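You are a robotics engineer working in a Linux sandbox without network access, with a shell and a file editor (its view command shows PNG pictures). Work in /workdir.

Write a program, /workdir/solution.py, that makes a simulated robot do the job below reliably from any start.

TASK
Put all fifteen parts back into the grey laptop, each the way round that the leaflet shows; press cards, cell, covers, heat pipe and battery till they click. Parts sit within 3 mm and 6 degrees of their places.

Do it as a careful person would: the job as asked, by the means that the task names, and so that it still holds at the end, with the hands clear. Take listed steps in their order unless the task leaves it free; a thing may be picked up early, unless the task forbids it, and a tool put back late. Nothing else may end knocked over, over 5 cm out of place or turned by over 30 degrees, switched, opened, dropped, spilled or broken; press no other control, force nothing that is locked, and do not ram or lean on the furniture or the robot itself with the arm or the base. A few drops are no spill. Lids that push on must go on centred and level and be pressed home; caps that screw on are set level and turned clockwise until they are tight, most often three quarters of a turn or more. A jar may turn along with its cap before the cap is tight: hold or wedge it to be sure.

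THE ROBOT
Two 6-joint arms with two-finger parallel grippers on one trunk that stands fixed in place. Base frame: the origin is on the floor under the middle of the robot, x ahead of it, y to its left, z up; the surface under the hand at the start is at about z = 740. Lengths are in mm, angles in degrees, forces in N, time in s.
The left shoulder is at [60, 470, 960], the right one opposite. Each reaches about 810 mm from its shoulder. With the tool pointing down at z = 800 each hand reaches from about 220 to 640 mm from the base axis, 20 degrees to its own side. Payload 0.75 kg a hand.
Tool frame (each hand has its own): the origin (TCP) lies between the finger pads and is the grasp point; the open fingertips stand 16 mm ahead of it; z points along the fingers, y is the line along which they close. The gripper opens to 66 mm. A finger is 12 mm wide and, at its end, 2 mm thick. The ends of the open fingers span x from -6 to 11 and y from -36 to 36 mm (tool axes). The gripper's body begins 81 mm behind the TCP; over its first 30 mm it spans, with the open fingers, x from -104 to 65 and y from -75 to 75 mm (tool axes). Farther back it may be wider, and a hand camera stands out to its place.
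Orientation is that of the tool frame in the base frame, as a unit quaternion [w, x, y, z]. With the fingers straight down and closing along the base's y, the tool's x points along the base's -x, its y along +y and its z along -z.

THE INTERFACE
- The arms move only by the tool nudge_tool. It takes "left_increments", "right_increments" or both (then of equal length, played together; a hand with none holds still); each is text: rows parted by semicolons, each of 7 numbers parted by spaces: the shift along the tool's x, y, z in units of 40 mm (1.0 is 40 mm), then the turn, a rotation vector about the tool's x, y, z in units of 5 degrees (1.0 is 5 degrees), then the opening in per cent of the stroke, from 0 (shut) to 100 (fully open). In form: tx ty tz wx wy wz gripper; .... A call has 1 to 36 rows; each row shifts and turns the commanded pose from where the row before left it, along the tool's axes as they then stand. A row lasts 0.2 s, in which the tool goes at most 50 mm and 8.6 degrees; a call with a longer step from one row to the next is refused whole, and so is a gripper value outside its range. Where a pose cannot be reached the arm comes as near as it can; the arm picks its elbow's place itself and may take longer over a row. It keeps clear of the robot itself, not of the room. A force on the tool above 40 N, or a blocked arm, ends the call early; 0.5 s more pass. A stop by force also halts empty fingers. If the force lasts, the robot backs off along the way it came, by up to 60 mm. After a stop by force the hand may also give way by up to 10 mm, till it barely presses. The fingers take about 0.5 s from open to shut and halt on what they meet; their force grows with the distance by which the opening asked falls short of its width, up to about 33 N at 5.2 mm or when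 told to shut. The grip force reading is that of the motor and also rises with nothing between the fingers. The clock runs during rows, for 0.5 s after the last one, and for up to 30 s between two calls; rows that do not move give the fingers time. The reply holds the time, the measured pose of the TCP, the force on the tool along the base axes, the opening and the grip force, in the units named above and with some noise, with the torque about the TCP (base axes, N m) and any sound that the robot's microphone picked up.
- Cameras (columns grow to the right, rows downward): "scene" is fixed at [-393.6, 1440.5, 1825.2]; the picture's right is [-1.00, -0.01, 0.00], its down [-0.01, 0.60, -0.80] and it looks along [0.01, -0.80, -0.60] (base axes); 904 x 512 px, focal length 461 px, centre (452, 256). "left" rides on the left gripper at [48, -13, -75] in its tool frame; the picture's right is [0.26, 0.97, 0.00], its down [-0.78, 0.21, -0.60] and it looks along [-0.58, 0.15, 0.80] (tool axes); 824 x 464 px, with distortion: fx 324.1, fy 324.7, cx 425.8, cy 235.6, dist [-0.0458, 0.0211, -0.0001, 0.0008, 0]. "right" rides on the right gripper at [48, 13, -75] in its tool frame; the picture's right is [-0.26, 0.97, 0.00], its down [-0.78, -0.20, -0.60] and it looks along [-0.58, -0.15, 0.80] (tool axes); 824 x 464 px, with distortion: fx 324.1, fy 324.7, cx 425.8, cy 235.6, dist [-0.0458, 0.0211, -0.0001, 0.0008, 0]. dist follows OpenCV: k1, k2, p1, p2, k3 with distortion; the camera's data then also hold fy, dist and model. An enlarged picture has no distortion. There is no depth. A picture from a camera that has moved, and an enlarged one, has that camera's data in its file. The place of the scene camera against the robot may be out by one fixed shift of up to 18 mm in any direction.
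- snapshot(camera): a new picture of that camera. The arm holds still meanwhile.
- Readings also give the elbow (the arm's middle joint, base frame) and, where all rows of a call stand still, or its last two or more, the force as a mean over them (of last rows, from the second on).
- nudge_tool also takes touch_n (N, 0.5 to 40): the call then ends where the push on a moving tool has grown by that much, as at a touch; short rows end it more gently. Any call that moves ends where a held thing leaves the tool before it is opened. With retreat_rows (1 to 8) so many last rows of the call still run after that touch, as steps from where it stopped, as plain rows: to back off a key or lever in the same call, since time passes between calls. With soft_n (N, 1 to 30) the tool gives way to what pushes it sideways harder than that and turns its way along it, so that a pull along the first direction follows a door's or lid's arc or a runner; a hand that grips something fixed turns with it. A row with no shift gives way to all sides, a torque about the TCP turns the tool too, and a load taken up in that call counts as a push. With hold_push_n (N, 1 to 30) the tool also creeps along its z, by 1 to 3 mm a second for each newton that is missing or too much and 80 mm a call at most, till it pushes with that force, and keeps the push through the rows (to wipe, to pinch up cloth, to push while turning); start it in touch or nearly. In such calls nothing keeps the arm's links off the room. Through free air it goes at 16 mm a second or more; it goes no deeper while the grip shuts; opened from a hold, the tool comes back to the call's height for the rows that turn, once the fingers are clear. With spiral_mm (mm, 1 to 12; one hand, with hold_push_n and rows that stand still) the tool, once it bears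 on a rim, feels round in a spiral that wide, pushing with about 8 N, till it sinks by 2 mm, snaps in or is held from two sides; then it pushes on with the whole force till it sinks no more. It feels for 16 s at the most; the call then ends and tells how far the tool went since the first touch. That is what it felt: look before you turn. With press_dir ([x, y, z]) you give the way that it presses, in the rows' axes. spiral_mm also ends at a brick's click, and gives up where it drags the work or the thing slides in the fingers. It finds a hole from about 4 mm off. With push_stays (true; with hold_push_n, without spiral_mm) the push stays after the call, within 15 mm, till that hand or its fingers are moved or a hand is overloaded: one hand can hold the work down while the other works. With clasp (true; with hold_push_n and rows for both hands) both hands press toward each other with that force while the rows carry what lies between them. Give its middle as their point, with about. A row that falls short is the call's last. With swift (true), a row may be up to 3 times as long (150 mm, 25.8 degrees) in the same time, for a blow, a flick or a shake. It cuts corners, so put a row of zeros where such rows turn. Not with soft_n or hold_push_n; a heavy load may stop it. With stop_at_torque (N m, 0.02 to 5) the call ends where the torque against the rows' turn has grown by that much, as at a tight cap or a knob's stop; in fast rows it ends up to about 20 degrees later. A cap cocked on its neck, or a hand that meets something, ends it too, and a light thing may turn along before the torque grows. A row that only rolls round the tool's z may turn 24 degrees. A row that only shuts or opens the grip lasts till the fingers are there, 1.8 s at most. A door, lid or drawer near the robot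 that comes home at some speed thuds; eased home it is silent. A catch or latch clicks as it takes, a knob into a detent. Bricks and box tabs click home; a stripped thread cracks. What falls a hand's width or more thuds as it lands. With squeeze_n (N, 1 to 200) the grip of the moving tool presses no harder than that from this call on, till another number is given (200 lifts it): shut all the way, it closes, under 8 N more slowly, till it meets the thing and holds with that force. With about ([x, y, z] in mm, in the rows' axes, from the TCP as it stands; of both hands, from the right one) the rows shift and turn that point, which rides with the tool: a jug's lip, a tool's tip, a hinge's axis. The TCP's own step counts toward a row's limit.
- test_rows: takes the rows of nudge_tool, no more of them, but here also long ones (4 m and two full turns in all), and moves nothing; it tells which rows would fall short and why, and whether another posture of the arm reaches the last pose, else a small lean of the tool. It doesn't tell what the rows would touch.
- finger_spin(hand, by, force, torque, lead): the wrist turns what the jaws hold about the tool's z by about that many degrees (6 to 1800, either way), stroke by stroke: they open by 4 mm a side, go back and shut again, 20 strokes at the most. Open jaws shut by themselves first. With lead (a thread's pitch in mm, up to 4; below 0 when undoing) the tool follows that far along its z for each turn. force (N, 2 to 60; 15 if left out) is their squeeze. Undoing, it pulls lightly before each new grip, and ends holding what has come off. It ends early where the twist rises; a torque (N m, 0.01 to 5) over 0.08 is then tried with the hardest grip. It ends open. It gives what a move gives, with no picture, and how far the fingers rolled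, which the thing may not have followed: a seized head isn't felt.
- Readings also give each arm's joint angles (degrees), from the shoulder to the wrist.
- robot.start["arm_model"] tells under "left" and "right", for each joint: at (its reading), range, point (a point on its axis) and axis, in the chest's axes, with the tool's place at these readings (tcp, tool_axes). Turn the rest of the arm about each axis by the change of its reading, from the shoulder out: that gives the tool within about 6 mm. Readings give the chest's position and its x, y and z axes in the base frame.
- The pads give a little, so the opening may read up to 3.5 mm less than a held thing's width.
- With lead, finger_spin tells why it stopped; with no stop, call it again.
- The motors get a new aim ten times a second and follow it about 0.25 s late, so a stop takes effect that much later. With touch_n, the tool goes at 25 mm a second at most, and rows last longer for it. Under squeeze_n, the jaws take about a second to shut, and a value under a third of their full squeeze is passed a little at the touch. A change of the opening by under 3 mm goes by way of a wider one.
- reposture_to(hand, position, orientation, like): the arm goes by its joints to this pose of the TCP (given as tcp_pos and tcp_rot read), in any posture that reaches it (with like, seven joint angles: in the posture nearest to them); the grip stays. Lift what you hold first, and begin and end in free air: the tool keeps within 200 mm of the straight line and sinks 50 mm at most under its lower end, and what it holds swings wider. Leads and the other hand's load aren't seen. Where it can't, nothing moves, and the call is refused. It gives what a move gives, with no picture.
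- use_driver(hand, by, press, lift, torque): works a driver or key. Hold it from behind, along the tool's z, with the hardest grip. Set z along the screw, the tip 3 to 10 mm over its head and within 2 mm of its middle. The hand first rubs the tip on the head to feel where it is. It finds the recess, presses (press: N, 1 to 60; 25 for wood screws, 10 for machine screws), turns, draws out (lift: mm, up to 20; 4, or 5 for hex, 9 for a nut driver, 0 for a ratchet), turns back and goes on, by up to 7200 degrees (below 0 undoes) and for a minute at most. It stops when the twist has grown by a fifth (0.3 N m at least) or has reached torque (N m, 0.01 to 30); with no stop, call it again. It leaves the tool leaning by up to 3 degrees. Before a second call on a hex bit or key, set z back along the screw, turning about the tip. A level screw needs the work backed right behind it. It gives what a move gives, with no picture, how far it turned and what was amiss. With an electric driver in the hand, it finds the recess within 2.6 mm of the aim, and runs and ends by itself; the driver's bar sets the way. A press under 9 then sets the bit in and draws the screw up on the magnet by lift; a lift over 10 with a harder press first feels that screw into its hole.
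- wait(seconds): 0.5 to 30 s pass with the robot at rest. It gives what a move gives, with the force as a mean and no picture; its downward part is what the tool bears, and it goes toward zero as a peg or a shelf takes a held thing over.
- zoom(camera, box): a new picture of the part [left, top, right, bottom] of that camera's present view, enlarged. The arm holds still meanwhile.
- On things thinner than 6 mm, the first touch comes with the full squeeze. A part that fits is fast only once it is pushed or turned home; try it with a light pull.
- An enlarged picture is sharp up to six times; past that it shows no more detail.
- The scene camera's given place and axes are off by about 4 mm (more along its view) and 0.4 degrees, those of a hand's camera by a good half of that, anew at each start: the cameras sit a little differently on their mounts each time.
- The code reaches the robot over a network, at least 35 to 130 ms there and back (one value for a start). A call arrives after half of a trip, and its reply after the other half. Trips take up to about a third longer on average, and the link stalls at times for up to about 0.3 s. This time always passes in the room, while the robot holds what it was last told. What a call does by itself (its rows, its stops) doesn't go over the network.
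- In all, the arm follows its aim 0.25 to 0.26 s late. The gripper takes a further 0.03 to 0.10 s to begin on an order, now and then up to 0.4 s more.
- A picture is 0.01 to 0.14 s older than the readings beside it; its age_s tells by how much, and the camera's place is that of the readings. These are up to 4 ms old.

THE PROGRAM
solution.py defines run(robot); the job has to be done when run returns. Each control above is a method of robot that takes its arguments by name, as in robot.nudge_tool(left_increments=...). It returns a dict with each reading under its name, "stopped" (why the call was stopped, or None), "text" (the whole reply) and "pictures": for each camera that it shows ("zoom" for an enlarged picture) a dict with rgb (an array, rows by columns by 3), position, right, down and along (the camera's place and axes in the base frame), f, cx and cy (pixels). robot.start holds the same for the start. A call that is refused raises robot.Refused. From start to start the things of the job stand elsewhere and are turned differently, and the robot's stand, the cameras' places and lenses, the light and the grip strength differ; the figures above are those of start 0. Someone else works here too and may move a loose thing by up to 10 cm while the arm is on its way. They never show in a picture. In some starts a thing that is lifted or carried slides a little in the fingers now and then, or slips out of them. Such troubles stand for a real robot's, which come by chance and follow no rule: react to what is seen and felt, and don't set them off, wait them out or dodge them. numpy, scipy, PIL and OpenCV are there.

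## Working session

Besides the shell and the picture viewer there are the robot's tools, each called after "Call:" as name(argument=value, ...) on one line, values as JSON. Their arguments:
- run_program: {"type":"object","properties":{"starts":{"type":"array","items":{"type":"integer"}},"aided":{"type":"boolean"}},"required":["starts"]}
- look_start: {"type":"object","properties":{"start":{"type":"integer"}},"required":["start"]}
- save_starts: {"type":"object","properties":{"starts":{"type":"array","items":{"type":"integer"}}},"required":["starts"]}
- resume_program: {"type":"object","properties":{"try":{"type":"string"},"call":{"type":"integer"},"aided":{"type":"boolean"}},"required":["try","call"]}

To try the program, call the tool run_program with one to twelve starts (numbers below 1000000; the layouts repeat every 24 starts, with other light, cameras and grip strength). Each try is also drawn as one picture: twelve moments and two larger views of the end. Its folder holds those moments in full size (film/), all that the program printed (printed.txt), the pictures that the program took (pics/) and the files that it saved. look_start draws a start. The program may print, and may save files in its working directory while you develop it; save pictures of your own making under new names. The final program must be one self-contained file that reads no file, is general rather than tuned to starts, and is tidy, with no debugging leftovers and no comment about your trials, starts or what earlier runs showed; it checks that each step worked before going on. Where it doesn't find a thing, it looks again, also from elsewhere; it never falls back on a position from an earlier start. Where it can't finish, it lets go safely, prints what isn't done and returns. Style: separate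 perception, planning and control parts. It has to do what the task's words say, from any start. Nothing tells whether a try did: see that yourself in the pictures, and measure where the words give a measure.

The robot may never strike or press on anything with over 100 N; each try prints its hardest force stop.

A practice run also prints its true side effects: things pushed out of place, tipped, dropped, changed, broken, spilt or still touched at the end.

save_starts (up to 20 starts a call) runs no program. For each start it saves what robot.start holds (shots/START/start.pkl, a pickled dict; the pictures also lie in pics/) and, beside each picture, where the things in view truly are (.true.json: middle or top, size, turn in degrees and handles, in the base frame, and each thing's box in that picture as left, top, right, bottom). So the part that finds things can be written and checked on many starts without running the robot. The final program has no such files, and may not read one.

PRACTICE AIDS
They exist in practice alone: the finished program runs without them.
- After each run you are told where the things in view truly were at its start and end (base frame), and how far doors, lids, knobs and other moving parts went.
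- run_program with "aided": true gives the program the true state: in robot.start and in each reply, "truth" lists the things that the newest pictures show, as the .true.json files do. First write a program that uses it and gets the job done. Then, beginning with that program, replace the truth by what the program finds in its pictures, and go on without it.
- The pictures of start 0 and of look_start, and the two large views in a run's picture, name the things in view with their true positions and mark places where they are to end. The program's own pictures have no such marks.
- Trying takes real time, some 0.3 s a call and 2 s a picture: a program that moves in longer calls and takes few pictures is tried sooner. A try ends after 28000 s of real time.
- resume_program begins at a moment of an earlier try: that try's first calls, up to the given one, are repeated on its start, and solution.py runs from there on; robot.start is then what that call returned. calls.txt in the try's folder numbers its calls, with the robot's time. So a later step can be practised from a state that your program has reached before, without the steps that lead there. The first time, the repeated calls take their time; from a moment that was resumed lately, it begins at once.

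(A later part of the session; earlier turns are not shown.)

Call:
run_program(starts=[0,1,11,20])

```text
start 0: the program ran to its end; ended at 1133 s after 779 calls; force stops 2, the hardest at 40 N; side effects: none; picture: runs/013_start0/film.png
truly, at the start (base frame, mm): laptop touchpad middle [382.0, 434.0, 754.0], turned -91.0 degrees; laptop speaker middle [297.0, 396.0, 750.0], turned 62.0 degrees; laptop speaker middle [657.0, -291.0, 745.0], turned -160.0 degrees; cooling fan middle [700.0, 305.0, 744.0], turned 60.0 degrees; cooling fan middle [536.0, -216.0, 749.0], turned -114.0 degrees; green memory module middle [373.0, -244.0, 754.0], turned -85.0 degrees; green memory module middle [378.0, -347.0, 754.0], turned -89.0 degrees; black drive card middle [462.0, 435.0, 754.0], turned -89.0 degrees; white wireless card middle [527.0, 296.0, 754.0], turned -91.0 degrees; clock cell middle [528.0, 361.0, 754.0], turned -91.0 degrees; red port board middle [533.0, -288.0, 756.0], turned -84.0 degrees; copper heat pipe middle [266.0, -1.0, 754.0], turned -86.0 degrees; blue heat spreader middle [460.0, 322.0, 754.0], turned -93.0 degrees; perforated shield middle [268.0, -264.0, 749.0], turned 80.0 degrees; slim battery middle [306.0, 293.0, 749.0], turned 164.0 degrees; wide parts board middle [416.0, 378.0, 746.0], turned -91.0 degrees
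truly, at the end (base frame, mm): laptop touchpad middle [369.0, 34.0, 751.0], turned -90.0 degrees; laptop speaker middle [366.0, 171.0, 754.0], turned 90.0 degrees; laptop speaker middle [367.0, -101.0, 754.0], turned -90.0 degrees; cooling fan middle [504.0, 155.0, 753.0], turned -90.0 degrees; cooling fan middle [505.0, -85.0, 753.0], turned -90.0 degrees; black drive card middle [423.0, 139.0, 755.0], turned -90.0 degrees; white wireless card middle [423.0, -11.0, 755.0], turned -91.0 degrees; clock cell middle [436.0, 75.0, 753.0], turned -10.0 degrees; red port board middle [429.0, -106.0, 758.0], turned -90.0 degrees; copper heat pipe middle [266.0, -1.0, 754.0], turned -86.0 degrees; blue heat spreader middle [423.0, 143.0, 760.0], turned -90.0 degrees; perforated shield middle [467.0, 35.0, 755.0], turned -90.0 degrees; slim battery middle [369.0, 35.0, 759.0], turned -90.0 degrees; wide parts board middle [416.0, 378.0, 746.0], turned -91.0 degrees; narrow parts board middle [408.0, -294.0, 746.0], turned -87.0 degrees; folded blue t-shirt middle [425.0, 843.0, 769.0], turned -89.0 degrees
1
1078.1 #738     sight 219 0.87 460 [-0.03  0.46  0.07] [0.32 0.02 0.01] at [303.2 295.4 745.6] tilt 3.3
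1078.1 #738     creep 0 [ 0.6  0.2  0.1 -0.1  0.1  0.1] -> [ 0.6  0.2  0.1 -0.1  0.1  0.1] 0.6
1081.4 #741     sight 220 0.86 428 [0.22 0.31 0.1 ] [ 0.07  0.1  -0.1 ] at [304.2 295.2 769.1] tilt 3.3
1081.4 #741   held gap 55.3 tip in part [[-2.3, 0.4, 2.8], [7.4, 0.4, 5.2]] turn [ 0.2 -0.   0. ]
1086.9 #743     sight 221 0.85 427 [-1.26 -0.32  0.05] [-0.04 -0.14 -0.17] at [356.4  38.5 775.3] tilt 0.4
1086.9 #743     laptop 221 0.75 903 [ 0.73  0.78 -1.68] [ 0.91  0.16 -0.  ] z 751.7
1086.9 #743   land at [  0.  -70.    2.6] 0
1088.5 #745     sight 222 0.79 427 [ 0.5  -0.2   0.15] [-1.61  0.13 -0.01] at [367.7  34.6 760.4] tilt 0.5
1088.5 #745     laptop 222 0.69 971 [ 0.55  0.42 -0.78] [1.11 0.95 0.  ] z 750.9
1094.0 #749     creep 4 [ 0.5  0.8 -0.8  0.7 -1.9  0.2] -> [ 0.2  0.  -0.5 -0.6 -0.7 -0. ] 0.5
1095.4 #750     heard snap stopped None
1095.4 #751     sight 223 0.85 427 [-0.66  0.25 -1.83] [ 0.19 -0.82 -0.34] at [364.9  36.1 752.9] tilt 1.0
1095.4 #751     laptop 223 0.69 886 [-0.59  0.03  0.22] [0.98 0.71 0.  ] z 751.1
1099.1 #753     heard pop stopped None
1103.2 #757     creep 5 [ 2.  -1.1  6.8 -0.7 -0.7  0.5] -> [-1.2  1.9 -1.1  0.2 -0.   0.4] 1.8
1104.5 #759     sight 224 0.84 431 [ 0.29 -0.09  0.87] [0.11 0.18 0.04] at [367.6  34.3 757. ] tilt 1.3
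1104.5 #759     laptop 224 0.65 1103 [ 0.69  0.13 -0.6 ] [1.22 1.1  0.  ] z 750.5
1112.2 #765     creep 5 [-2.6  3.  -7.3  0.7  0.3  0.7] -> [ 0.7  1.2 -0.1 -0.2 -1.3 -0.4] 1.6
1113.5 #767     sight 225 0.83 429 [-0.2  -0.65 -0.26] [ 0.26 -1.52 -0.09] at [367.   34.4 755.1] tilt 0.8
1113.5 #767     laptop 225 0.65 972 [-0.04 -0.24  0.16] [1.13 1.   0.  ] z 750.7
1121.3 #773     creep 5 [-1.   3.6 -4.9  1.5  0.   0.2] -> [ 1.2 -1.8  1.7 -0.5 -0.5 -0.2] 1.6
1122.6 #774     heard snap stopped None
1122.6 #775     sight 226 0.87 429 [-0.12  0.53  0.26] [-0.18 -0.1  -0.06] at [365.   36.2 753. ] tilt 1.2
1122.6 #775     laptop 226 0.71 942 [-0.67  0.11  0.67] [ 0.86  0.64 -0.  ] z 751.4
1122.6 #775   landed [ 0.92 -1.65  0.07] [-0.19  0.27 -0.28]
1127.0 #778     sight 227 0.79 498 [-0.22 -0.75  0.13] [-0.07  0.16 -0.2 ] at [365.1  36.1 753.1] tilt 1.1
1127.0 #778     laptop 227 0.73 1716 [-0.21 -0.53  0.82] [ 0.44 -0.05  0.  ] z 752.2
1127.0 #778   LIES battery [ 0.47 -0.03 -1.2 ] [ 0.35  0.86 -0.02]
1127.0 #778 == done 14
1133.1 #779 !! not fitted: clock cell, heat pipe
1133.1 #779 cpu 144 views 228

start 1: the program ran to its end; ended at 1140 s after 776 calls; force stops 1, the hardest at 40 N; side effects: none; picture: runs/013_start1/film.png
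truly, at the start (base frame, mm): laptop touchpad middle [415.0, 360.0, 754.0], turned -90.0 degrees; laptop speaker middle [490.0, 493.0, 745.0], turned 114.0 degrees; laptop speaker middle [507.0, -519.0, 745.0], turned -114.0 degrees; cooling fan middle [698.0, 292.0, 744.0], turned -64.0 degrees; cooling fan middle [606.0, -256.0, 749.0], turned 176.0 degrees; green memory module middle [426.0, -272.0, 754.0], turned -89.0 degrees; green memory module middle [424.0, -376.0, 754.0], turned -93.0 degrees; black drive card middle [495.0, 363.0, 754.0], turned -88.0 degrees; white wireless card middle [562.0, 225.0, 754.0], turned -90.0 degrees; clock cell middle [562.0, 290.0, 754.0], turned -90.0 degrees; red port board middle [582.0, -328.0, 756.0], turned -88.0 degrees; copper heat pipe middle [311.0, -5.0, 754.0], turned -91.0 degrees; blue heat spreader middle [495.0, 250.0, 754.0], turned -92.0 degrees; perforated shield middle [299.0, -367.0, 749.0], turned 72.0 degrees; slim battery middle [343.0, 212.0, 749.0], turned -9.0 degrees; wide parts board middle [450.0, 305.0, 746.0], turned -90.0 degrees
truly, at the end (base frame, mm): laptop touchpad middle [426.0, -19.0, 751.0], turned -90.0 degrees; laptop speaker middle [424.0, 117.0, 754.0], turned -90.0 degrees; laptop speaker middle [424.0, -155.0, 754.0], turned -90.0 degrees; cooling fan middle [563.0, 100.0, 753.0], turned -90.0 degrees; cooling fan middle [606.0, -256.0, 749.0], turned 176.0 degrees; black drive card middle [480.0, 85.0, 755.0], turned -90.0 degrees; white wireless card middle [480.0, -65.0, 755.0], turned -89.0 degrees; clock cell middle [536.0, 305.0, 747.0], turned 79.0 degrees; red port board middle [485.0, -160.0, 758.0], turned -90.0 degrees; copper heat pipe middle [311.0, -5.0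, 754.0], turned -91.0 degrees; blue heat spreader middle [480.0, 88.0, 761.0], turned -91.0 degrees; perforated shield middle [524.0, -20.0, 755.0], turned -90.0 degrees; slim battery middle [426.0, -19.0, 759.0], turned -90.0 degrees; narrow parts board middle [457.0, -325.0, 746.0], turned -91.0 degrees; folded blue t-shirt middle [475.0, 793.0, 769.0], turned -89.0 degrees; wide parts board middle [451.0, 305.0, 746.0], turned -90.0 degrees
t 0.6 pitch 14 spin 0 width 56 at [2. 0. 4.]
1091.2 #745     sight 223 0.80 456 [ 6.58 -5.74 -0.09] [0.48 0.49 0.53] at [348.7 208.3 745.8] tilt 0.7
1091.2 #745     sight 223 0.71 564 [ 5.7  -5.59 -0.33] [-0.14 -0.03  0.51] at [347.8 208.5 745.6] tilt 0.1
1093.0 #747     sight 224 0.85 452 [-0.04 -0.08  0.02] [ 0.01 -0.03  0.02] at [348.7 208.2 745.8] tilt 0.7
1093.0 #747     creep 0 [ 1.4  0.   0.9  0.1 -0.4 -0.2] -> [ 1.4  0.   0.9  0.1 -0.4 -0.2] 1.5
1094.4 #749     sight 225 0.86 440 [0.05 0.04 0.33] [ 0.2  -0.06 -0.01] at [348.7 208.3 746.2] tilt 0.8
1094.4 #749     creep 0 [ 0.8  0.3  0.8  0.1 -0.6 -0.5] -> [ 0.8  0.3  0.8  0.1 -0.6 -0.5] 1.8
1097.6 #752     sight 226 0.92 406 [-0.73 -0.03 -0.12] [0.43 0.36 0.17] at [353.7 202.4 774.9] tilt 0.9
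1097.6 #752   held gap 55.5 tip in part [[-3.0, 0.2, 2.4], [6.7, 0.2, 4.7]] turn [0.6 0.2 0.4]
1110.8 #755     sight 227 0.81 409 [-0.73 -0.04 -0.18] [ 1.54  0.47 -0.48] at [425.1 -17.1 768.4] tilt 1.9
1110.8 #755     laptop 227 0.71 863 [ 2.13 -0.2   0.98] [ 0.44  0.   -0.  ] z 753.4
1110.8 #755   land at [  0.  -70.    2.6] 0
1113.3 #757     sight 228 0.90 406 [-0.14 -0.78 -0.3 ] [-1.56 -0.1   0.21] at [430.8 -23.7 763.5] tilt 0.8
1113.3 #757     laptop 228 0.72 1044 [ 0.1   0.23 -0.03] [0.55 0.21 0.  ] z 753.4
1119.7 #762     creep 5 [ 1.   1.9 -1.1  0.5 -1.5  0.2] -> [-0.3  0.3 -0.9  0.4 -1.5  0.1] 0.7
1121.1 #764     sight 229 0.88 406 [-0.34  0.06 -0.56] [-0.47  0.34 -0.2 ] at [429.3 -21.7 757.7] tilt 1.1
1121.1 #764     laptop 229 0.78 842 [-0.46 -0.1   0.01] [0.5  0.11 0.  ] z 753.4
1125.0 #767     creep 2 [ 0.5  0.2 -0.3 -0.  -1.7  0.4] -> [-0.  -0.6  0.5  0.5 -1.  -0.1] 0.7
1126.2 #769     sight 230 0.89 407 [ 0.3  -0.08  0.38] [-0.06  0.43  0.12] at [430.7 -21.8 759.8] tilt 0.4
1126.2 #769     laptop 230 0.70 907 [ 0.52 -0.05 -0.41] [0.77 0.36 0.  ] z 753.0
1126.2 #769   landed [1.27 0.12 5.21] [-1.1  -0.75  0.08]
1128.6 #770     lean 5 [  1.31 -69.74   8.95] [4.2, -9.3, 4.8]
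1129.8 #771     heard snap stopped None
1129.8 #771     lean 10 [  0.91 -69.89   7.48] [2.9, -8.0, 6.7]
1130.9 #772     lean 0 [  1.03 -69.66   7.32] [3.9, -3.8, 4.3]
1133.9 #775     sight 231 0.87 483 [-0.93  0.04  0.21] [-0.12  0.76 -0.39] at [429.  -21.2 754.9] tilt 1.3
1133.9 #775     laptop 231 0.73 1726 [-0.67  0.84  0.22] [ 0.54  0.05 -0.  ] z 753.2
1133.9 #775   LIES battery [ 1.02 -0.26 -0.28] [ 0.11  1.07 -0.22]
1133.9 #775 == done 14
1140.4 #776 !! not fitted: fan, clock cell, heat pipe
1140.4 #776 cpu 139 views 232

start 11: the program ran to its end; ended at 865 s after 586 calls; force stops 1, the hardest at 40 N; side effects: none; picture: runs/013_start11/film.png
truly, at the start (base frame, mm): laptop touchpad middle [410.0, 442.0, 754.0], turned -105.0 degrees; laptop speaker middle [564.0, 374.0, 750.0], turned 71.0 degrees; laptop speaker middle [223.0, -265.0, 748.0], turned -80.0 degrees; cooling fan middle [379.0, 326.0, 749.0], turned -101.0 degrees; cooling fan middle [605.0, -395.0, 744.0], turned -101.0 degrees; green memory module middle [368.0, -233.0, 754.0], turned -88.0 degrees; green memory module middle [368.0, -337.0, 754.0], turned -92.0 degrees; black drive card middle [488.0, 424.0, 754.0], turned -103.0 degrees; white wireless card middle [517.0, 273.0, 754.0], turned -105.0 degrees; clock cell middle [534.0, 336.0, 754.0], turned -105.0 degrees; red port board middle [525.0, -285.0, 756.0], turned -87.0 degrees; copper heat pipe middle [262.0, 43.0, 754.0], turned -83.0 degrees; blue heat spreader middle [459.0, 315.0, 754.0], turned -107.0 degrees; perforated shield middle [305.0, -248.0, 749.0], turned 86.0 degrees; slim battery middle [275.0, 375.0, 749.0], turned 78.0 degrees; wide parts board middle [430.0, 380.0,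 746.0], turned -105.0 degrees
truly, at the end (base frame, mm): laptop touchpad middle [375.0, 29.0, 751.0], turned -90.0 degrees; laptop speaker middle [372.0, 165.0, 754.0], turned 90.0 degrees; laptop speaker middle [372.0, -107.0, 754.0], turned -90.0 degrees; cooling fan middle [510.0, 148.0, 753.0], turned -90.0 degrees; cooling fan middle [510.0, -91.0, 753.0], turned -90.0 degrees; black drive card middle [429.0, 133.0, 755.0], turned -90.0 degrees; white wireless card middle [429.0, -17.0, 755.0], turned -90.0 degrees; clock cell middle [578.0, 424.0, 747.0], turned 90.0 degrees; red port board middle [435.0, -112.0, 758.0], turned -90.0 degrees; copper heat pipe middle [262.0, 43.0, 754.0], turned -83.0 degrees; blue heat spreader middle [429.0, 137.0, 760.0], turned -90.0 degrees; perforated shield middle [473.0, 29.0, 755.0], turned -90.0 degrees; slim battery middle [375.0, 29.0, 759.0], turned -90.0 degrees; wide parts board middle [428.0, 381.0, 746.0], turned -105.0 degrees; narrow parts board middle [400.0, -285.0, 746.0], turned -90.0 degrees; folded blue t-shirt middle [425.0, 843.0, 769.0], turned -89.0 degrees
sight 182 0.99 218 [-0.08 -1.15  1.86] [-1.41 -0.67  0.02] at [254.4  40.1 753.9] tilt 1.6
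 816.9 #556 !! heat pipe: the heat pipe is no longer where it was
 819.3 #558   discover [183] 1 [('heat pipe', 255, 41, -85)]
 819.3 #558 == FAILED 13
 819.3 #558 == bay 14 battery state 14
 819.3 #558 PICK battery [276. 375. 745.] left cost 0.0 pitch 14 spin 0 width 56 at [2. 0. 4.]
 826.8 #560     sight 184 0.91 486 [ 3.07 -1.23  0.67] [ 0.73  0.81 -0.24] at [279.  374.2 746. ] tilt 1.1
 826.8 #560     sight 184 0.69 579 [ 2.78 -1.89  0.96] [-0.03 -0.12 -0.08] at [278.7 373.5 746.2] tilt 0.1
 828.4 #562     sight 185 0.87 465 [ 0.27 -0.17 -0.06] [-0.08  0.05 -0.12] at [279.3 374.  745.9] tilt 1.1
 830.7 #564     creep 2 [ 4.7 -3.2  4.6 -0.7 -1.  -0.5] -> [-0.8 -0.5  3.3 -1.2  0.1  0.5] 1.4
 831.9 #566     sight 186 0.90 448 [-0.04  0.2   0.11] [ 0.04 -0.13  0.06] at [279.3 374.2 746. ] tilt 1.0
 833.1 #567     creep 1 [ 0.4  1.8 -0.6  0.5  0.3  0.3] -> [-0.6  1.1  0.1  1.  -0.2 -0.2] 1.3
 836.2 #570     sight 187 0.90 413 [ 0.06 -0.32  0.5 ] [ 0.34 -0.44  0.07] at [281.6 372.6 771.6] tilt 0.7
 836.2 #570   held gap 55.3 tip in part [[-3.5, 0.1, 2.5], [6.3, 0.2, 4.7]] turn [0.3 1.5 0.2]
 846.1 #573     sight 188 0.87 409 [-0.61  0.81  1.2 ] [-0.8  -0.95  0.01] at [369.7  34.6 772. ] tilt 2.2
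 846.1 #573     laptop 188 0.77 762 [ 0.59 -0.1  -0.32] [ 0.34  0.12 -0.  ] z 753.4
 846.1 #573   land at [  0.  -70.    2.6] 0
 847.7 #575     sight 189 0.86 412 [ 0.04 -0.03 -1.95] [ 0.22  1.13 -0.41] at [376.1  24.2 759.6] tilt 1.4
 847.7 #575     laptop 189 0.73 1122 [-0.29 -0.08  0.69] [-0.25 -0.1  -0.  ] z 754.1
 852.1 #578     creep 3 [ 0.2 -1.   4.7 -1.6  0.7  0.6] -> [ 0.4 -0.   1.3 -1.9  0.  -0.2] 1.0
 853.3 #580     sight 190 0.86 416 [-0.16 -0.11 -0.26] [ 0.24 -1.72 -0.04] at [374.5  24.8 757.2] tilt 0.2
 853.3 #580     laptop 190 0.80 986 [-0.01  0.03 -0.05] [-0.25 -0.12 -0.  ] z 754.0
 853.3 #580   landed [ 0.15 -0.56  0.  ] [ 0.23  0.33 -0.08]
 855.0 #581     heard snap stopped None
 855.0 #581     lean 5 [  2.48 -68.99   5.86] [-7.9, 9.4, 6.9]
 856.0 #582     lean 0 [  2.48 -69.1    5.86] [-14.8, 19.0, 3.3]
 859.9 #585     sight 191 0.82 497 [ 0.11  0.11 -1.47] [ 0.46  0.99 -0.22] at [374.7  25.9 755.4] tilt 0.9
 859.9 #585     laptop 191 0.77 1637 [ 0.24  0.56 -0.21] [-0.17 -0.12  0.  ] z 753.8
 859.9 #585   LIES battery [ 0.41 -0.12 -1.16] [ 0.38  0.99 -0.25]
 859.9 #585 == done 14
 865.1 #586 !! not fitted: clock cell, heat pipe
 865.1 #586 cpu 110 views 192

start 20: the program ran to its end; ended at 1406 s after 893 calls; force stops 2, the hardest at 44 N; side effects: none; picture: runs/013_start20/film.png
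truly, at the start (base frame, mm): laptop touchpad middle [373.0, 412.0, 754.0], turned -77.0 degrees; laptop speaker middle [539.0, 493.0, 750.0], turned -90.0 degrees; laptop speaker middle [459.0, -256.0, 750.0], turned 155.0 degrees; cooling fan middle [394.0, 307.0, 749.0], turned 28.0 degrees; cooling fan middle [451.0, -458.0, 748.0], turned -179.0 degrees; green memory module middle [388.0, -284.0, 754.0], turned -88.0 degrees; green memory module middle [388.0, -388.0, 754.0], turned -92.0 degrees; black drive card middle [450.0, 433.0, 754.0], turned -75.0 degrees; white wireless card middle [546.0, 313.0, 754.0], turned -77.0 degrees; clock cell middle [532.0, 377.0, 754.0], turned -77.0 degrees; red port board middle [545.0, -338.0, 756.0], turned -87.0 degrees; copper heat pipe middle [265.0, 6.0, 754.0], turned -91.0 degrees; blue heat spreader middle [475.0, 323.0, 754.0], turned -79.0 degrees; perforated shield middle [257.0, -377.0, 748.0], turned 82.0 degrees; slim battery middle [302.0, 340.0, 749.0], turned -77.0 degrees; wide parts board middle [419.0, 366.0, 746.0], turned -77.0 degrees
truly, at the end (base frame, mm): laptop touchpad middle [375.0, 30.0, 751.0], turned -90.0 degrees; laptop speaker middle [373.0, 166.0, 754.0], turned -90.0 degrees; laptop speaker middle [373.0, -106.0, 754.0], turned 90.0 degrees; cooling fan middle [405.0, 302.0, 749.0], turned 27.0 degrees; cooling fan middle [451.0, -458.0, 748.0], turned -179.0 degrees; black drive card middle [429.0, 134.0, 755.0], turned -90.0 degrees; white wireless card middle [429.0, -16.0, 755.0], turned -90.0 degrees; clock cell middle [550.0, 354.0, 747.0], turned -89.0 degrees; red port board middle [435.0, -111.0, 758.0], turned -90.0 degrees; copper heat pipe middle [529.0, 30.0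, 755.0], turned -89.0 degrees; blue heat spreader middle [429.0, 138.0, 761.0], turned -90.0 degrees; perforated shield middle [473.0, 30.0, 755.0], turned -90.0 degrees; slim battery middle [375.0, 30.0, 759.0], turned -90.0 degrees; wide parts board middle [431.0, 361.0, 746.0], turned -78.0 degrees; narrow parts board middle [420.0, -337.0, 746.0], turned -90.0 degrees; folded blue t-shirt middle [425.0, 843.0, 769.0], turned -89.0 degrees
6  15.4 ] [-12.2, 16.5, 8.2]
1367.7 #867     sight 290 0.81 567 [-0.47 -3.51  1.26] [-1.08 -1.2  -0.04] at [372.   29.1 756.2] tilt 1.3
1367.7 #867     laptop 290 0.73 1685 [ 0.06  0.15 -0.47] [ 0.93 -0.1  -0.  ] z 752.8
1367.7 #867   LIES battery [ 3.73 -0.52  1.94] [-1.25 -1.13  0.02]
1367.7 #867 PICK battery [372.  29. 756.] left cost 0.0 pitch 14 spin 0 width 56 at [2. 0. 4.]
1375.5 #869     sight 291 0.77 521 [ 0.58 -0.68  0.29] [ 1.18  1.58 -0.55] at [372.6  28.4 756.1] tilt 0.5
1375.5 #869     sight 291 0.66 595 [ 0.62 -0.91  0.34] [-1.09 -1.73 -0.58] at [372.7  28.1 756.2] tilt 0.6
1377.1 #871     sight 292 0.86 465 [-0.45 -0.57  0.66] [ 0.9  -0.32  0.06] at [372.2  27.8 756.8] tilt 0.8
1379.2 #873     creep 2 [-0.5 -1.2  3.8 -0.5 -1.1  0.1] -> [-1.  -0.3  3.5 -0.3 -0.7  0.4] 1.4
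1380.3 #875     sight 293 0.87 447 [ 0.12 -0.02  0.2 ] [ 0.08 -0.14  0.04] at [372.3  27.8 757. ] tilt 0.9
1382.4 #877     creep 2 [-2.3 -0.2 -0.2 -0.1 -0.3 -0.1] -> [ 0.4 -1.1  0.3 -0.4 -0.6 -0.1] 1.3
1385.3 #880     sight 294 0.81 411 [0.51 0.19 1.86] [-0.54 -0.72  0.22] at [374.3  27.1 781.2] tilt 1.5
1385.3 #880   held gap 55.9 tip in part [[-3.8, -0.5, 0.9], [5.9, -0.5, 3.1]] turn [ 0.1  1.1 -0.1]
1387.0 #882     sight 295 0.88 415 [ 0.35  0.06 -1.74] [ 0.32  0.73 -0.17] at [372.3  32.7 780.2] tilt 1.6
1387.0 #882     laptop 295 0.64 1160 [ 1.23 -2.01 -0.09] [0.95 0.53 0.  ] z 752.7
1387.0 #882   land at [  0.  -70.    2.6] 0
1389.4 #884     sight 296 0.82 415 [ 0.21 -0.28 -0.39] [ 0.14  0.23 -0.09] at [372.8  30.5 757.8] tilt 1.1
1389.4 #884     laptop 296 0.64 1023 [-0.84 -0.37  0.73] [ 0.74  0.87 -0.  ] z 753.4
1391.8 #885     creep 1 [-0.  -1.6  4.4 -0.4 -0.3  0.3] -> [ 0.5  0.   0.4 -0.6 -0.8 -0.2] 0.7
1393.0 #887     sight 297 0.83 414 [-0.97  0.51 -1.06] [-0.23 -0.24 -0.2 ] at [372.5  29.8 756.6] tilt 1.1
1393.0 #887     laptop 297 0.67 1040 [-0.45  0.22 -0.79] [ 0.72  0.9  -0.  ] z 752.6
1393.0 #887   landed [0.54 0.52 1.35] [-0.84  0.35 -0.39]
1395.7 #888     heard snap stopped None
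1395.7 #888     lean 5 [  1.46 -70.93   6.95] [-8.9, 9.1, 4.3]
1396.6 #889     lean 0 [  1.51 -70.8    7.03] [-13.8, 15.4, 1.1]
1399.5 #892     sight 298 0.77 498 [ 0.64 -0.14  0.17] [ 0.24  0.21 -0.34] at [373.1  30.7 754.5] tilt 1.5
1399.5 #892     laptop 298 0.69 1740 [0.75 0.07 1.2 ] [ 0.39  0.18 -0.  ] z 753.8
1399.5 #892   LIES battery [ 0.41 -0.13 -1.44] [ 0.58  0.93 -0.21]
1399.5 #892 == done 14
1405.7 #893 !! not fitted: fan, fan, clock cell
1405.7 #893 cpu 195 views 299
```

```bash
cd /workdir; for s in 0 1 11 20; do echo "--- $s"; grep -E '==|!!|stopped [^N]|discover|heard [^s]' runs/013_start$s/printed.txt | grep -v '== done' | cut -c1-190 | awk '!/== bay/ || 1' | grep -v 'discover \[[0-9]*\] [0-9] \[\]' | head -70; done
```

```text
--- 0
  48.0 #28   discover [0, 1, 2, 3, 4, 7, 8, 9, 10] 1 [('heat pipe', 255, 0, -86)]
  48.0 #28   discover [5, 6, 11, 12] 11 [('shield', 268, -262, -100), ('heat spreader', 456, 324, -93), ('speaker', 292, 398, -118), ('memory module', 373, -240, -85), ('fan', 697, 306, 61),
  87.7 #34   discover [15] 1 [('wireless card', 521, 298, -91)]
  87.7 #34 == bay 0 speaker state 0
 132.2 #75 == bay 1 speaker state 1
 163.1 #99 == bay 2 touchpad state 2
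 191.2 #121 == bay 3 fan state 3
 268.2 #185 == bay 4 fan state 4
 303.8 #210 == bay 5 memory module state 5
 328.1 #231     heard pop stopped None
 331.2 #234 == bay 6 memory module state 6
 358.0 #256     heard pop stopped None
 360.8 #259 == bay 7 port board state 7
 402.4 #294 == bay 8 wireless card state 8
 449.1 #324 == bay 9 clock cell state 9
 509.7 #373     heard None stopped stopped in row 3 (left hand): the force on the tool passed its limit at 40 N (the readings are from after the stop); the commanded pose is now the measured
 509.7 #373 !! clock cell: stopped in row 3 (left hand): the force on the tool passed its limit at 40 N (the readings are from after the stop); the commanded pose is now the measured one
 516.1 #378   discover [116] 1 [('clock cell', 420, 69, -161)]
 530.9 #390 !! clock cell: the laptop is not where it should be
 569.8 #400 !! clock cell: the clock cell is not where it should be
 579.7 #405 !! clock cell: the clock cell is not where it should be
 600.2 #413 !! clock cell: the clock cell had to be put back
 604.6 #416   discover [128] 1 [('clock cell', 437, 91, -160)]
 615.8 #426 !! clock cell: the fingers missed the clock cell
 621.5 #430   discover [132] 1 [('clock cell', 437, 84, -161)]
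 639.0 #441 !! clock cell: the fingers missed the clock cell
 651.6 #446   discover [136] 1 [('clock cell', 436, 84, -161)]
 664.7 #457 !! clock cell: the fingers missed the clock cell
 671.2 #461   discover [140] 1 [('clock cell', 436, 83, -159)]
 688.5 #472 !! clock cell: the fingers missed the clock cell
 700.5 #477   discover [144] 1 [('clock cell', 437, 77, -160)]
 711.5 #487 !! clock cell: the fingers missed the clock cell
 717.3 #491   discover [148] 1 [('clock cell', 437, 78, -161)]
 733.1 #501 !! clock cell: the clock cell is not where it should be
 745.9 #506   discover [153] 1 [('clock cell', 436, 78, -161)]
 745.9 #506 == FAILED 9
 745.9 #506 == bay 10 drive card state 10
 772.7 #523 !! drive card: the drive card had to be put back
 776.7 #526   discover [159] 1 [('drive card', 457, 439, -89)]
 836.3 #573 == bay 11 shield state 11
 891.6 #605     heard None stopped stopped in row 3 (right hand): the force on the tool passed its limit at 40 N (the readings are from after the stop); the commanded pose is now the measure
 891.6 #605 !! shield: stopped in row 3 (right hand): the force on the tool passed its limit at 40 N (the readings are from after the stop); the commanded pose is now the measured one
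 898.1 #610   discover [180] 1 [('shield', 463, 36, -90)]
 942.2 #644 == bay 12 heat spreader state 12
1008.4 #699 == bay 13 heat pipe state 13
1013.6 #701 !! heat pipe: the heat pipe is no longer where it was
1016.4 #703   discover [202] 1 [('heat pipe', 255, -1, -86)]
1021.1 #705 !! heat pipe: the heat pipe is no longer where it was
1023.9 #707   discover [204] 1 [('heat pipe', 255, -1, -86)]
1028.7 #709 !! heat pipe: the heat pipe is no longer where it was
1031.4 #711   discover [206] 1 [('heat pipe', 255, -1, -86)]
1036.0 #713 !! heat pipe: the heat pipe is no longer where it was
1038.9 #715   discover [208] 1 [('heat pipe', 255, -1, -86)]
1043.6 #717 !! heat pipe: the heat pipe is no longer where it was
1046.5 #719   discover [210] 1 [('heat pipe', 255, -1, -86)]
1051.2 #721 !! heat pipe: the heat pipe is no longer where it was
1053.9 #723   discover [212] 1 [('heat pipe', 255, -1, -86)]
1058.6 #725 !! heat pipe: the heat pipe is no longer where it was
1061.3 #727   discover [214] 1 [('heat pipe', 255, -1, -86)]
1066.0 #729 !! heat pipe: the heat pipe is no longer where it was
1068.7 #731   discover [216] 1 [('heat pipe', 255, -1, -86)]
1068.7 #731 == FAILED 13
1068.7 #731 == bay 14 battery state 14
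1099.1 #753     heard pop stopped None
1133.1 #779 !! not fitted: clock cell, heat pipe
--- 1
  47.4 #28   discover [0, 1, 2, 3, 4, 7, 8, 9, 10] 1 [('heat pipe', 306, -4, -91)]
  47.4 #28   discover [5, 6, 11, 12] 11 [('battery', 342, 214, -10), ('shield', 306, -360, -108), ('heat spreader', 494, 251, -92), ('speaker', 510, -521, -114), ('speaker', 491, 496, 113), 
 122.0 #53 == bay 0 speaker state 0
 162.9 #86 == bay 1 speaker state 1
 217.1 #125 == bay 2 touchpad state 2
 258.4 #156 == bay 3 fan state 3
 304.9 #196 == bay 4 fan state 4
 304.9 #196 == FAILED 4
 304.9 #196 == bay 5 memory module state 5
 341.6 #222     heard pop stopped None
 344.6 #225 == bay 6 memory module state 6
 372.0 #248 == bay 7 port board state 7
 412.3 #283 == bay 8 wireless card state 8
 487.6 #328     heard None stopped stopped in row 4 (right hand): the held thing left the tool; the commanded pose is now the measured one
 487.6 #328 !! wireless card: stopped in row 4 (right hand): the held thing left the tool; the commanded pose is now the measured one
 494.2 #333   discover [101] 2 [('wireless card', 544, 24, -36)]
 504.1 #339   discover [104] 1 [('fan', 608, -255, 175)]
 504.1 #339 !! wireless card: the wireless card is out of reach
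 506.9 #341   discover [105] 1 [('wireless card', 544, 24, -36)]
 506.9 #341 !! wireless card: the wireless card is out of reach
 508.9 #343   discover [106] 1 [('wireless card', 544, 24, -36)]
 508.9 #343 !! wireless card: the wireless card is out of reach
 511.3 #345   discover [107] 1 [('wireless card', 544, 24, -36)]
 582.6 #384 == bay 9 clock cell state 9
 599.5 #394 !! clock cell: the clock cell is not where it should be
 604.9 #398   discover [121] 1 [('clock cell', 560, 292, -161)]
 622.0 #409 !! clock cell: the clock cell is not where it should be
 634.5 #414   discover [126] 1 [('clock cell', 558, 267, -161)]
 647.7 #427 !! clock cell: the clock cell is not where it should be
 653.2 #431   discover [131] 1 [('clock cell', 554, 266, -161)]
 672.9 #445     heard None stopped stopped in row 1 (left hand): the force on the tool passed its limit at 40 N (the readings are from after the stop); the commanded pose is now the measured
 672.9 #445 !! clock cell: stopped in row 1 (left hand): the force on the tool passed its limit at 40 N (the readings are from after the stop); the commanded pose is now the measured one
 686.4 #451   discover [136] 1 [('clock cell', 535, 305, -161)]
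 698.4 #463 !! clock cell: the clock cell is not where it should be
 706.0 #469   discover [142] 1 [('clock cell', 538, 310, -162)]
 725.1 #482 !! clock cell: the clock cell is not where it should be
 738.0 #487   discover [147] 1 [('clock cell', 542, 306, -161)]
 747.7 #496 !! clock cell: the fingers missed the clock cell
 753.0 #500   discover [151] 1 [('clock cell', 538, 306, -160)]
 753.0 #500 == FAILED 9
 753.0 #500 == bay 10 drive card state 10
 773.7 #517 !! drive card: the drive card had to be put back
 777.6 #520   discover [156] 1 [('drive card', 495, 362, -87)]
 796.0 #535 !! drive card: the drive card had to be put back
 799.9 #538   discover [161] 1 [('drive card', 495, 361, -87)]
 893.8 #624     heard pop stopped None
 896.8 #627 == bay 11 shield state 11
 967.5 #678 == bay 12 heat spreader state 12
1007.0 #708 == bay 13 heat pipe state 13
1018.5 #711 !! heat pipe: the heat pipe is no longer where it was
1021.2 #713   discover [208] 1 [('heat pipe', 308, -6, -91)]
1026.2 #715 !! heat pipe: the heat pipe is no longer where it was
1029.0 #717   discover [210] 1 [('heat pipe', 307, -6, -91)]
1033.9 #719 !! heat pipe: the heat pipe is no longer where it was
1036.5 #721   discover [212] 1 [('heat pipe', 307, -6, -91)]
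1041.6 #723 !! heat pipe: the heat pipe is no longer where it was
1044.2 #725   discover [214] 1 [('heat pipe', 307, -6, -91)]
1049.2 #727 !! heat pipe: the heat pipe is no longer where it was
1052.0 #729   discover [216] 1 [('heat pipe', 307, -6, -91)]
1056.8 #731 !! heat pipe: the heat pipe is no longer where it was
1059.5 #733   discover [218] 1 [('heat pipe', 307, -6, -91)]
1064.5 #735 !! heat pipe: the heat pipe is no longer where it was
1067.1 #737   discover [220] 1 [('heat pipe', 307, -6, -91)]
1072.0 #739 !! heat pipe: the heat pipe is no longer where it was
1074.9 #741   discover [222] 1 [('heat pipe', 307, -6, -91)]
1074.9 #741 == FAILED 13
1074.9 #741 == bay 14 battery state 14
1140.4 #776 !! not fitted: fan, clock cell, heat pipe
--- 11
  47.2 #28   discover [0, 1, 2, 3, 4, 7, 8, 9, 10] 1 [('heat pipe', 254, 41, -84)]
  47.2 #28   discover [5, 6, 11, 12] 11 [('shield', 301, -250, -94), ('battery', 276, 375, 78), ('heat spreader', 461, 314, -108), ('touchpad', 413, 445, -106), ('memory module', 364, -235, 
 116.3 #49   discover [22] 1 [('speaker', 220, -265, -81)]
 116.3 #49 == bay 0 speaker state 0
 147.4 #75 == bay 1 speaker state 1
 175.8 #97 == bay 2 touchpad state 2
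 250.5 #148 == bay 3 fan state 3
 273.5 #169 == bay 4 fan state 4
 303.7 #193 == bay 5 memory module state 5
 325.6 #212     heard pop stopped None
 332.3 #219 == bay 6 memory module state 6
 364.2 #245     heard pop stopped None
 365.8 #247 == bay 7 port board state 7
 395.2 #270 == bay 8 wireless card state 8
 427.1 #292 == bay 9 clock cell state 9
 443.8 #307 !! clock cell: the clock cell is not where it should be
 450.1 #311   discover [107] 1 [('clock cell', 537, 334, -161)]
 468.0 #323 !! clock cell: the clock cell is not where it should be
 480.4 #328   discover [112] 1 [('clock cell', 535, 335, -160)]
 492.4 #339 !! clock cell: the clock cell is not where it should be
 498.9 #343   discover [117] 1 [('clock cell', 535, 335, -161)]
 518.4 #356 !! clock cell: the clock cell is not where it should be
 530.8 #361   discover [122] 1 [('clock cell', 541, 362, -160)]
 541.3 #370     heard None stopped stopped in row 2 (left hand): the force on the tool passed its limit at 40 N (the readings are from after the stop); the commanded pose is now the measured
 541.3 #370 !! clock cell: stopped in row 2 (left hand): the force on the tool passed its limit at 40 N (the readings are from after the stop); the commanded pose is now the measured one
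 547.4 #374   discover [126] 1 [('clock cell', 586, 418, -161)]
 566.9 #388 !! clock cell: the clock cell is not where it should be
 579.6 #393   discover [131] 1 [('clock cell', 583, 420, -161)]
 589.4 #402 !! clock cell: the fingers missed the clock cell
 598.0 #408   discover [136] 1 [('clock cell', 581, 419, -161)]
 598.0 #408 == FAILED 9
 598.0 #408 == bay 10 drive card state 10
 616.6 #423 !! drive card: the drive card had to be put back
 620.5 #426   discover [141] 1 [('drive card', 491, 420, -104)]
 669.4 #464 == bay 11 shield state 11
 718.7 #493 == bay 12 heat spreader state 12
 763.3 #526 == bay 13 heat pipe state 13
 767.7 #528 !! heat pipe: the heat pipe is no longer where it was
 770.2 #530   discover [169] 1 [('heat pipe', 254, 41, -85)]
 774.7 #532 !! heat pipe: the heat pipe is no longer where it was
 777.1 #534   discover [171] 1 [('heat pipe', 254, 41, -85)]
 781.9 #536 !! heat pipe: the heat pipe is no longer where it was
 784.4 #538   discover [173] 1 [('heat pipe', 254, 41, -85)]
 788.9 #540 !! heat pipe: the heat pipe is no longer where it was
 791.4 #542   discover [175] 1 [('heat pipe', 255, 41, -85)]
 796.1 #544 !! heat pipe: the heat pipe is no longer where it was
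 798.6 #546   discover [177] 1 [('heat pipe', 255, 41, -85)]
 803.1 #548 !! heat pipe: the heat pipe is no longer where it was
 805.6 #550   discover [179] 1 [('heat pipe', 254, 41, -85)]
 810.0 #552 !! heat pipe: the heat pipe is no longer where it was
 812.4 #554   discover [181] 1 [('heat pipe', 255, 41, -85)]
 816.9 #556 !! heat pipe: the heat pipe is no longer where it was
 819.3 #558   discover [183] 1 [('heat pipe', 255, 41, -85)]
 819.3 #558 == FAILED 13
 819.3 #558 == bay 14 battery state 14
 865.1 #586 !! not fitted: clock cell, heat pipe
--- 20
  46.8 #28   discover [0, 1, 2, 3, 4, 7, 8, 9, 10] 1 [('heat pipe', 253, 7, -89)]
  46.8 #28   discover [5, 6, 11, 12] 11 [('heat spreader', 471, 330, -78), ('battery', 297, 344, -76), ('speaker', 460, -254, -24), ('memory module', 388, -387, -92), ('memory module', 389, 
 127.2 #53   discover [24] 2 [('shield', 259, -374, -98)]
 127.2 #53 == bay 0 speaker state 0
 154.4 #77 == bay 1 speaker state 1
 198.8 #109 == bay 2 touchpad state 2
 236.0 #136 == bay 3 fan state 3
 236.0 #136 == FAILED 3
 236.0 #136 == bay 4 fan state 4
 236.0 #136 == FAILED 4
 236.0 #136 == bay 5 memory module state 5
 265.5 #160 == bay 6 memory module state 6
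 292.8 #184     heard pop stopped None
 296.6 #187 == bay 7 port board state 7
 329.9 #217 == bay 8 wireless card state 8
 363.6 #245 == bay 9 clock cell state 9
 370.5 #250     heard None stopped stopped in row 2 (left hand): the force on the tool passed its limit at 40 N (the readings are from after the stop); the commanded pose is now the measured
 370.5 #250 !! clock cell: stopped in row 2 (left hand): the force on the tool passed its limit at 40 N (the readings are from after the stop); the commanded pose is now the measured one
 382.6 #258   discover [87] 2 [('clock cell', 525, 384, -161)]
 448.4 #295 !! clock cell: the clock cell is not where it should be
 460.4 #300   discover [102] 2 [('clock cell', 526, 381, -160)]
 521.4 #336 !! clock cell: the clock cell is not where it should be
 527.6 #340   discover [119] 2 [('clock cell', 529, 378, -161)]
 594.1 #378 !! clock cell: the clock cell is not where it should be
 606.4 #383   discover [136] 2 [('clock cell', 529, 373, -160)]
 670.6 #423 !! clock cell: the clock cell is not where it should be
 677.4 #427   discover [153] 2 [('clock cell', 532, 368, -161)]
 747.3 #468 !! clock cell: the clock cell is not where it should be
 759.4 #473   discover [170] 2 [('clock cell', 534, 368, -161)]
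 822.9 #513 !! clock cell: the fingers missed the clock cell
 828.5 #517   discover [186] 2 [('clock cell', 543, 361, -162)]
 891.6 #554     heard None stopped stopped in row 2 (left hand): the force on the tool passed its limit at 44 N (the readings are from after the stop); the commanded pose is now the measured
 891.6 #554 !! clock cell: stopped in row 2 (left hand): the force on the tool passed its limit at 44 N (the readings are from after the stop); the commanded pose is now the measured one
 902.8 #559   discover [202] 2 [('clock cell', 545, 360, -160)]
 948.7 #584 == FAILED 9
 948.7 #584 == bay 10 drive card state 10
 972.0 #605 !! drive card: the laptop is not where it should be
 999.4 #614 !! drive card: the laptop is not where it should be
1024.4 #621 !! drive card: the laptop is not where it should be
1106.6 #679     heard pop stopped None
1109.5 #682 == bay 11 shield state 11
1153.0 #707 == bay 12 heat spreader state 12
1196.4 #742 == bay 13 heat pipe state 13
1200.7 #744 !! heat pipe: the heat pipe is no longer where it was
1203.1 #746   discover [259] 2 [('heat pipe', 257, 8, -91)]
1309.9 #817 == bay 14 battery state 14
1405.7 #893 !! not fitted: fan, fan, clock cell
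```

```bash
cd /workdir; awk '/== bay 5/,/== bay 7/' runs/013_start0/printed.txt | cut -c1-170;  awk '/== bay 5/,/== bay 6/' runs/013_start11/printed.txt | cut -c1-170 | tail -22
```

```text
 303.8 #210 == bay 5 memory module state 5
 303.8 #210 PICK memory module [ 373. -240.  752.] right cost 2.3 pitch 32 spin 0 width 30 at [6. 0. 2.]
 307.4 #212     sight 68 0.93 488 [-2.15 -4.23  1.59] [ 0.16 -0.84 -0.58] at [ 370.6 -244.6  753.6] tilt 0.9
 307.4 #212     sight 68 0.49 488 [-6.21 -4.62  1.07] [-0.43  0.08 -0.62] at [ 366.6 -245.   753.1] tilt 0.4
 309.1 #214     sight 69 0.95 489 [-0.09  0.21  0.06] [ 0.2  -0.15  0.03] at [ 370.5 -244.4  753.7] tilt 1.1
 310.4 #215     creep 1 [ 1.1  1.7  4.5 -0.  -0.8 -0. ] -> [-0.2 -0.4  3.3 -0.5 -0.2 -0.5] 1.0
 311.7 #217     sight 70 0.95 490 [-0.28  0.07 -0.18] [-0.05 -0.08  0.02] at [ 370.3 -244.4  753.5] tilt 1.1
 311.7 #217     creep 0 [ 0.4  1.7 -0.4 -0.4 -0.2  0.2] -> [ 0.4  1.7 -0.4 -0.4 -0.2  0.2] 1.9
 314.9 #220     sight 71 0.94 427 [0.   0.02 0.75] [-0.89 -0.24 -0.26] at [ 370.4 -244.4  779.4] tilt 1.3
 314.9 #220   held gap 28.8 tip in part [[12.0, 0.0, -1.5], [3.6, -0.1, 3.9]] turn [ 0.6 -0.7  0.5]
 319.0 #222     sight 72 0.95 425 [-0.06 -0.73 -0.24] [-0.28 -0.02  0.01] at [473.9  63.4 774.9] tilt 0.7
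 319.0 #222     laptop 72 0.77 958 [-1.67 -1.33 -2.81] [ 0.58 -0.21  0.  ] z 751.6
 319.0 #222   land at [-39.3   28.7    1.95] 0
 320.5 #224     sight 73 0.91 423 [ 0.05 -0.22  0.45] [-0.26  0.07 -0.05] at [471.   71.7 760.3] tilt 0.7
 320.5 #224     laptop 73 0.82 845 [ 0.12 -0.24  0.26] [ 0.55 -0.42 -0.  ] z 751.8
 323.0 #226     creep 2 [ 0.2 -1.6 -0.4 -0.5 -0.2 -0.1] -> [ 0.2 -0.7 -0.9  0.4 -0.3  0. ] 0.7
 324.2 #228     sight 74 0.94 425 [ 0.19 -0.32 -0.09] [-0.41  0.22  0.04] at [470.5  68.9 755.7] tilt 0.6
 324.2 #228     laptop 74 0.82 791 [ 0.1  -0.08  0.23] [ 0.53 -0.41  0.  ] z 752.1
 324.2 #228   landed [0.6  0.42 1.6 ] [-0.64 -0.08 -0.  ]
 325.8 #229     lean 5 [-32.69  28.76   3.93] [6.4, 7.0, 8.6]
 327.0 #230     heard snap stopped None
 327.0 #230     lean 10 [-32.23  28.7    4.08] [15.1, 17.9, 11.1]
 328.1 #231     heard pop stopped None
 328.1 #231     lean 0 [-33.04  29.04   4.71] [-21.2, -21.2, 6.3]
 331.2 #234     sight 75 0.93 488 [-0.25  0.56  2.12] [-0.26 -0.43  0.42] at [470.1  69.  756.1] tilt 0.9
 331.2 #234     laptop 75 0.81 1001 [-0.45  0.48 -0.15] [ 0.52 -0.18 -0.  ] z 751.9
 331.2 #234   LIES memory module [-0.07  0.24  2.11] [-0.25 -0.66  0.39]
 331.2 #234 == done 5
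 331.2 #234 == bay 6 memory module state 6
 331.2 #234 PICK memory module [ 377. -345.  752.] right cost 0.2 pitch 21 spin 0 width 30 at [-3.  0.  1.]
 335.4 #236     sight 76 0.95 488 [-1.47 -3.28  2.42] [ 0.08 -0.35 -0.78] at [ 375.4 -347.8  754.4] tilt 0.4
 335.4 #236     sight 76 0.49 488 [-5.47 -3.45  2.25] [-0.29 -0.24 -0.79] at [ 371.4 -348.   754.3] tilt 0.4
 337.0 #238     sight 77 0.92 489 [-0.17  0.04 -0.02] [-0.   -0.06 -0.  ] at [ 375.2 -347.8  754.4] tilt 0.4
 338.2 #239     creep 1 [ 3.4  0.4  4.1 -0.1 -0.8 -0.1] -> [-0.1 -0.7  2.4 -1.3 -0.3  0.5] 1.1
 339.5 #241     sight 78 0.92 489 [ 0.08 -0.17 -0.12] [-0.02  0.    0.01] at [ 375.3 -347.9  754.3] tilt 0.4
 340.7 #242     creep 1 [ 0.5  0.7  1.1 -0.2 -0.2  0.4] -> [ 0.4 -0.9 -0.2 -0.9 -0.  -0.2] 1.1
 343.8 #245     sight 79 0.91 429 [-0.06  0.81  0.34] [-0.39  0.06  0.08] at [ 378.8 -347.8  780.2] tilt 0.5
 343.8 #245   held gap 28.9 tip in part [[1.8, 0.1, -1.2], [-7.5, 0.0, 2.5]] turn [ 0.3 -0.8  0.3]
 347.8 #247     sight 80 0.90 428 [-0.05 -0.72 -0.07] [-0.74  0.06 -0.07] at [474.3 -13.7 778.9] tilt 1.3
 347.8 #247     laptop 80 0.70 1148 [0.49 0.59 0.6 ] [ 0.23  0.   -0.  ] z 752.5
 347.8 #247   land at [39.3  28.7   1.95] 0
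 349.8 #249     sight 81 0.89 424 [ 0.23 -0.55  0.04] [-0.36  0.22  0.05] at [471.8  -8.6 761.4] tilt 1.0
 349.8 #249     laptop 81 0.67 883 [ 0.39 -0.53  0.02] [ 0.12 -0.27 -0.  ] z 752.5
 353.7 #252     creep 3 [-0.6  1.1 -0.6 -1.   0.1 -0.1] -> [ 0.7  0.4  0.9 -1.   0.  -0. ] 0.6
 355.0 #254     sight 82 0.89 422 [-0.18  0.15  0.09] [ 0.1  -0.03  0.06] at [469.7  -8.8 756.8] tilt 0.9
 355.0 #254     laptop 82 0.66 805 [-0.04  0.11  0.15] [-0.03 -0.19  0.  ] z 752.7
 355.0 #254   landed [ 0.37 -0.78  1.81] [ 0.18  1.24 -0.17]
 356.9 #255     heard snap stopped None
 356.9 #255     lean 5 [36.01 27.76  2.86] [-5.2, -4.3, 8.1]
 358.0 #256     heard pop stopped None
 358.0 #256     lean 0 [35.93 27.53  2.95] [-16.0, -15.5, 2.1]
 360.8 #259     sight 83 0.91 487 [-1.2  -0.26  0.41] [-0.53  0.04 -0.34] at [469.3  -9.7 755.2] tilt 0.6
 360.8 #259     laptop 83 0.71 1308 [-0.49  0.23 -0.18] [ 0.23 -0.05 -0.  ] z 752.5
 360.8 #259   LIES memory module [ 0.36 -0.53  0.55] [-0.8 -0.1 -0.1]
 360.8 #259 == done 6
 360.8 #259 == bay 7 port board state 7
 312.2 #200     creep 3 [ 2.4  0.3  4.8 -0.  -0.3  0. ] -> [-0.3  0.1  3.8 -0.   0.2 -0. ] 1.0
 313.4 #202     sight 73 0.95 489 [-0.03 -0.14 -0.05] [ 0.09  0.02 -0.02] at [ 365.5 -234.6  754.2] tilt 0.5
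 313.4 #202     creep 0 [ 0.2 -0.  -0.9 -0.1 -0.1  0.3] -> [ 0.2 -0.  -0.9 -0.1 -0.1  0.3] 1.8
 316.6 #205     sight 74 0.95 420 [-0.03 -0.09  0.34] [-0.4   0.13 -0.07] at [ 367.4 -234.2  779.4] tilt 0.5
 316.6 #205   held gap 28.7 tip in part [[-0.1, 0.0, -0.4], [-8.3, 0.0, 5.3]] turn [ 0.4  0.  -0. ]
 320.7 #207     sight 75 0.91 418 [-0.75 -0.05  0.52] [-0.19  0.14  0.15] at [473.1  62.  775.1] tilt 1.0
 320.7 #207     laptop 75 0.79 1247 [ 0.12 -1.16  0.03] [0.02 0.06 0.  ] z 753.2
 320.7 #207   land at [-39.3   28.7    1.95] 0
 322.2 #209     sight 76 0.92 419 [-0.07 -0.13 -0.17] [-0.24 -0.07 -0.02] at [476.3  67.1 762.7] tilt 0.7
 322.2 #209     laptop 76 0.76 1127 [-0.12 -0.13 -0.11] [ 0.07  0.07 -0.  ] z 753.1
 323.6 #210     heard snap stopped None
 325.6 #212     heard pop stopped None
 327.7 #214     creep 5 [-1.6 -1.5 -1.7 -0.3  0.1  0.1] -> [-0.3 -0.7 -0.7  0.9 -0.3 -0. ] 0.7
 329.1 #215     heard snap stopped None
 329.1 #216     sight 77 0.92 420 [-0.15 -0.18  0.16] [ 0.22  0.51 -0.22] at [472.3  64.  755.9] tilt 0.7
 329.1 #216     laptop 77 0.78 997 [-0.64 -0.57  0.02] [-0.06  0.2  -0.  ] z 753.1
 329.1 #216   landed [ 0.15 -1.    0.88] [-0.27 -0.62  0.06]
 332.3 #219     sight 78 0.92 472 [0.14 0.09 1.17] [-0.34 -0.68 -0.09] at [472.5  64.1 756.3] tilt 0.6
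 332.3 #219     laptop 78 0.78 1335 [0.24 0.17 0.37] [ 0.05 -0.02 -0.  ] z 753.5
 332.3 #219   LIES memory module [ 0.11 -0.06  0.9 ] [-0.45 -0.46 -0.13]
 332.3 #219 == done 5
 332.3 #219 == bay 6 memory module state 6
```

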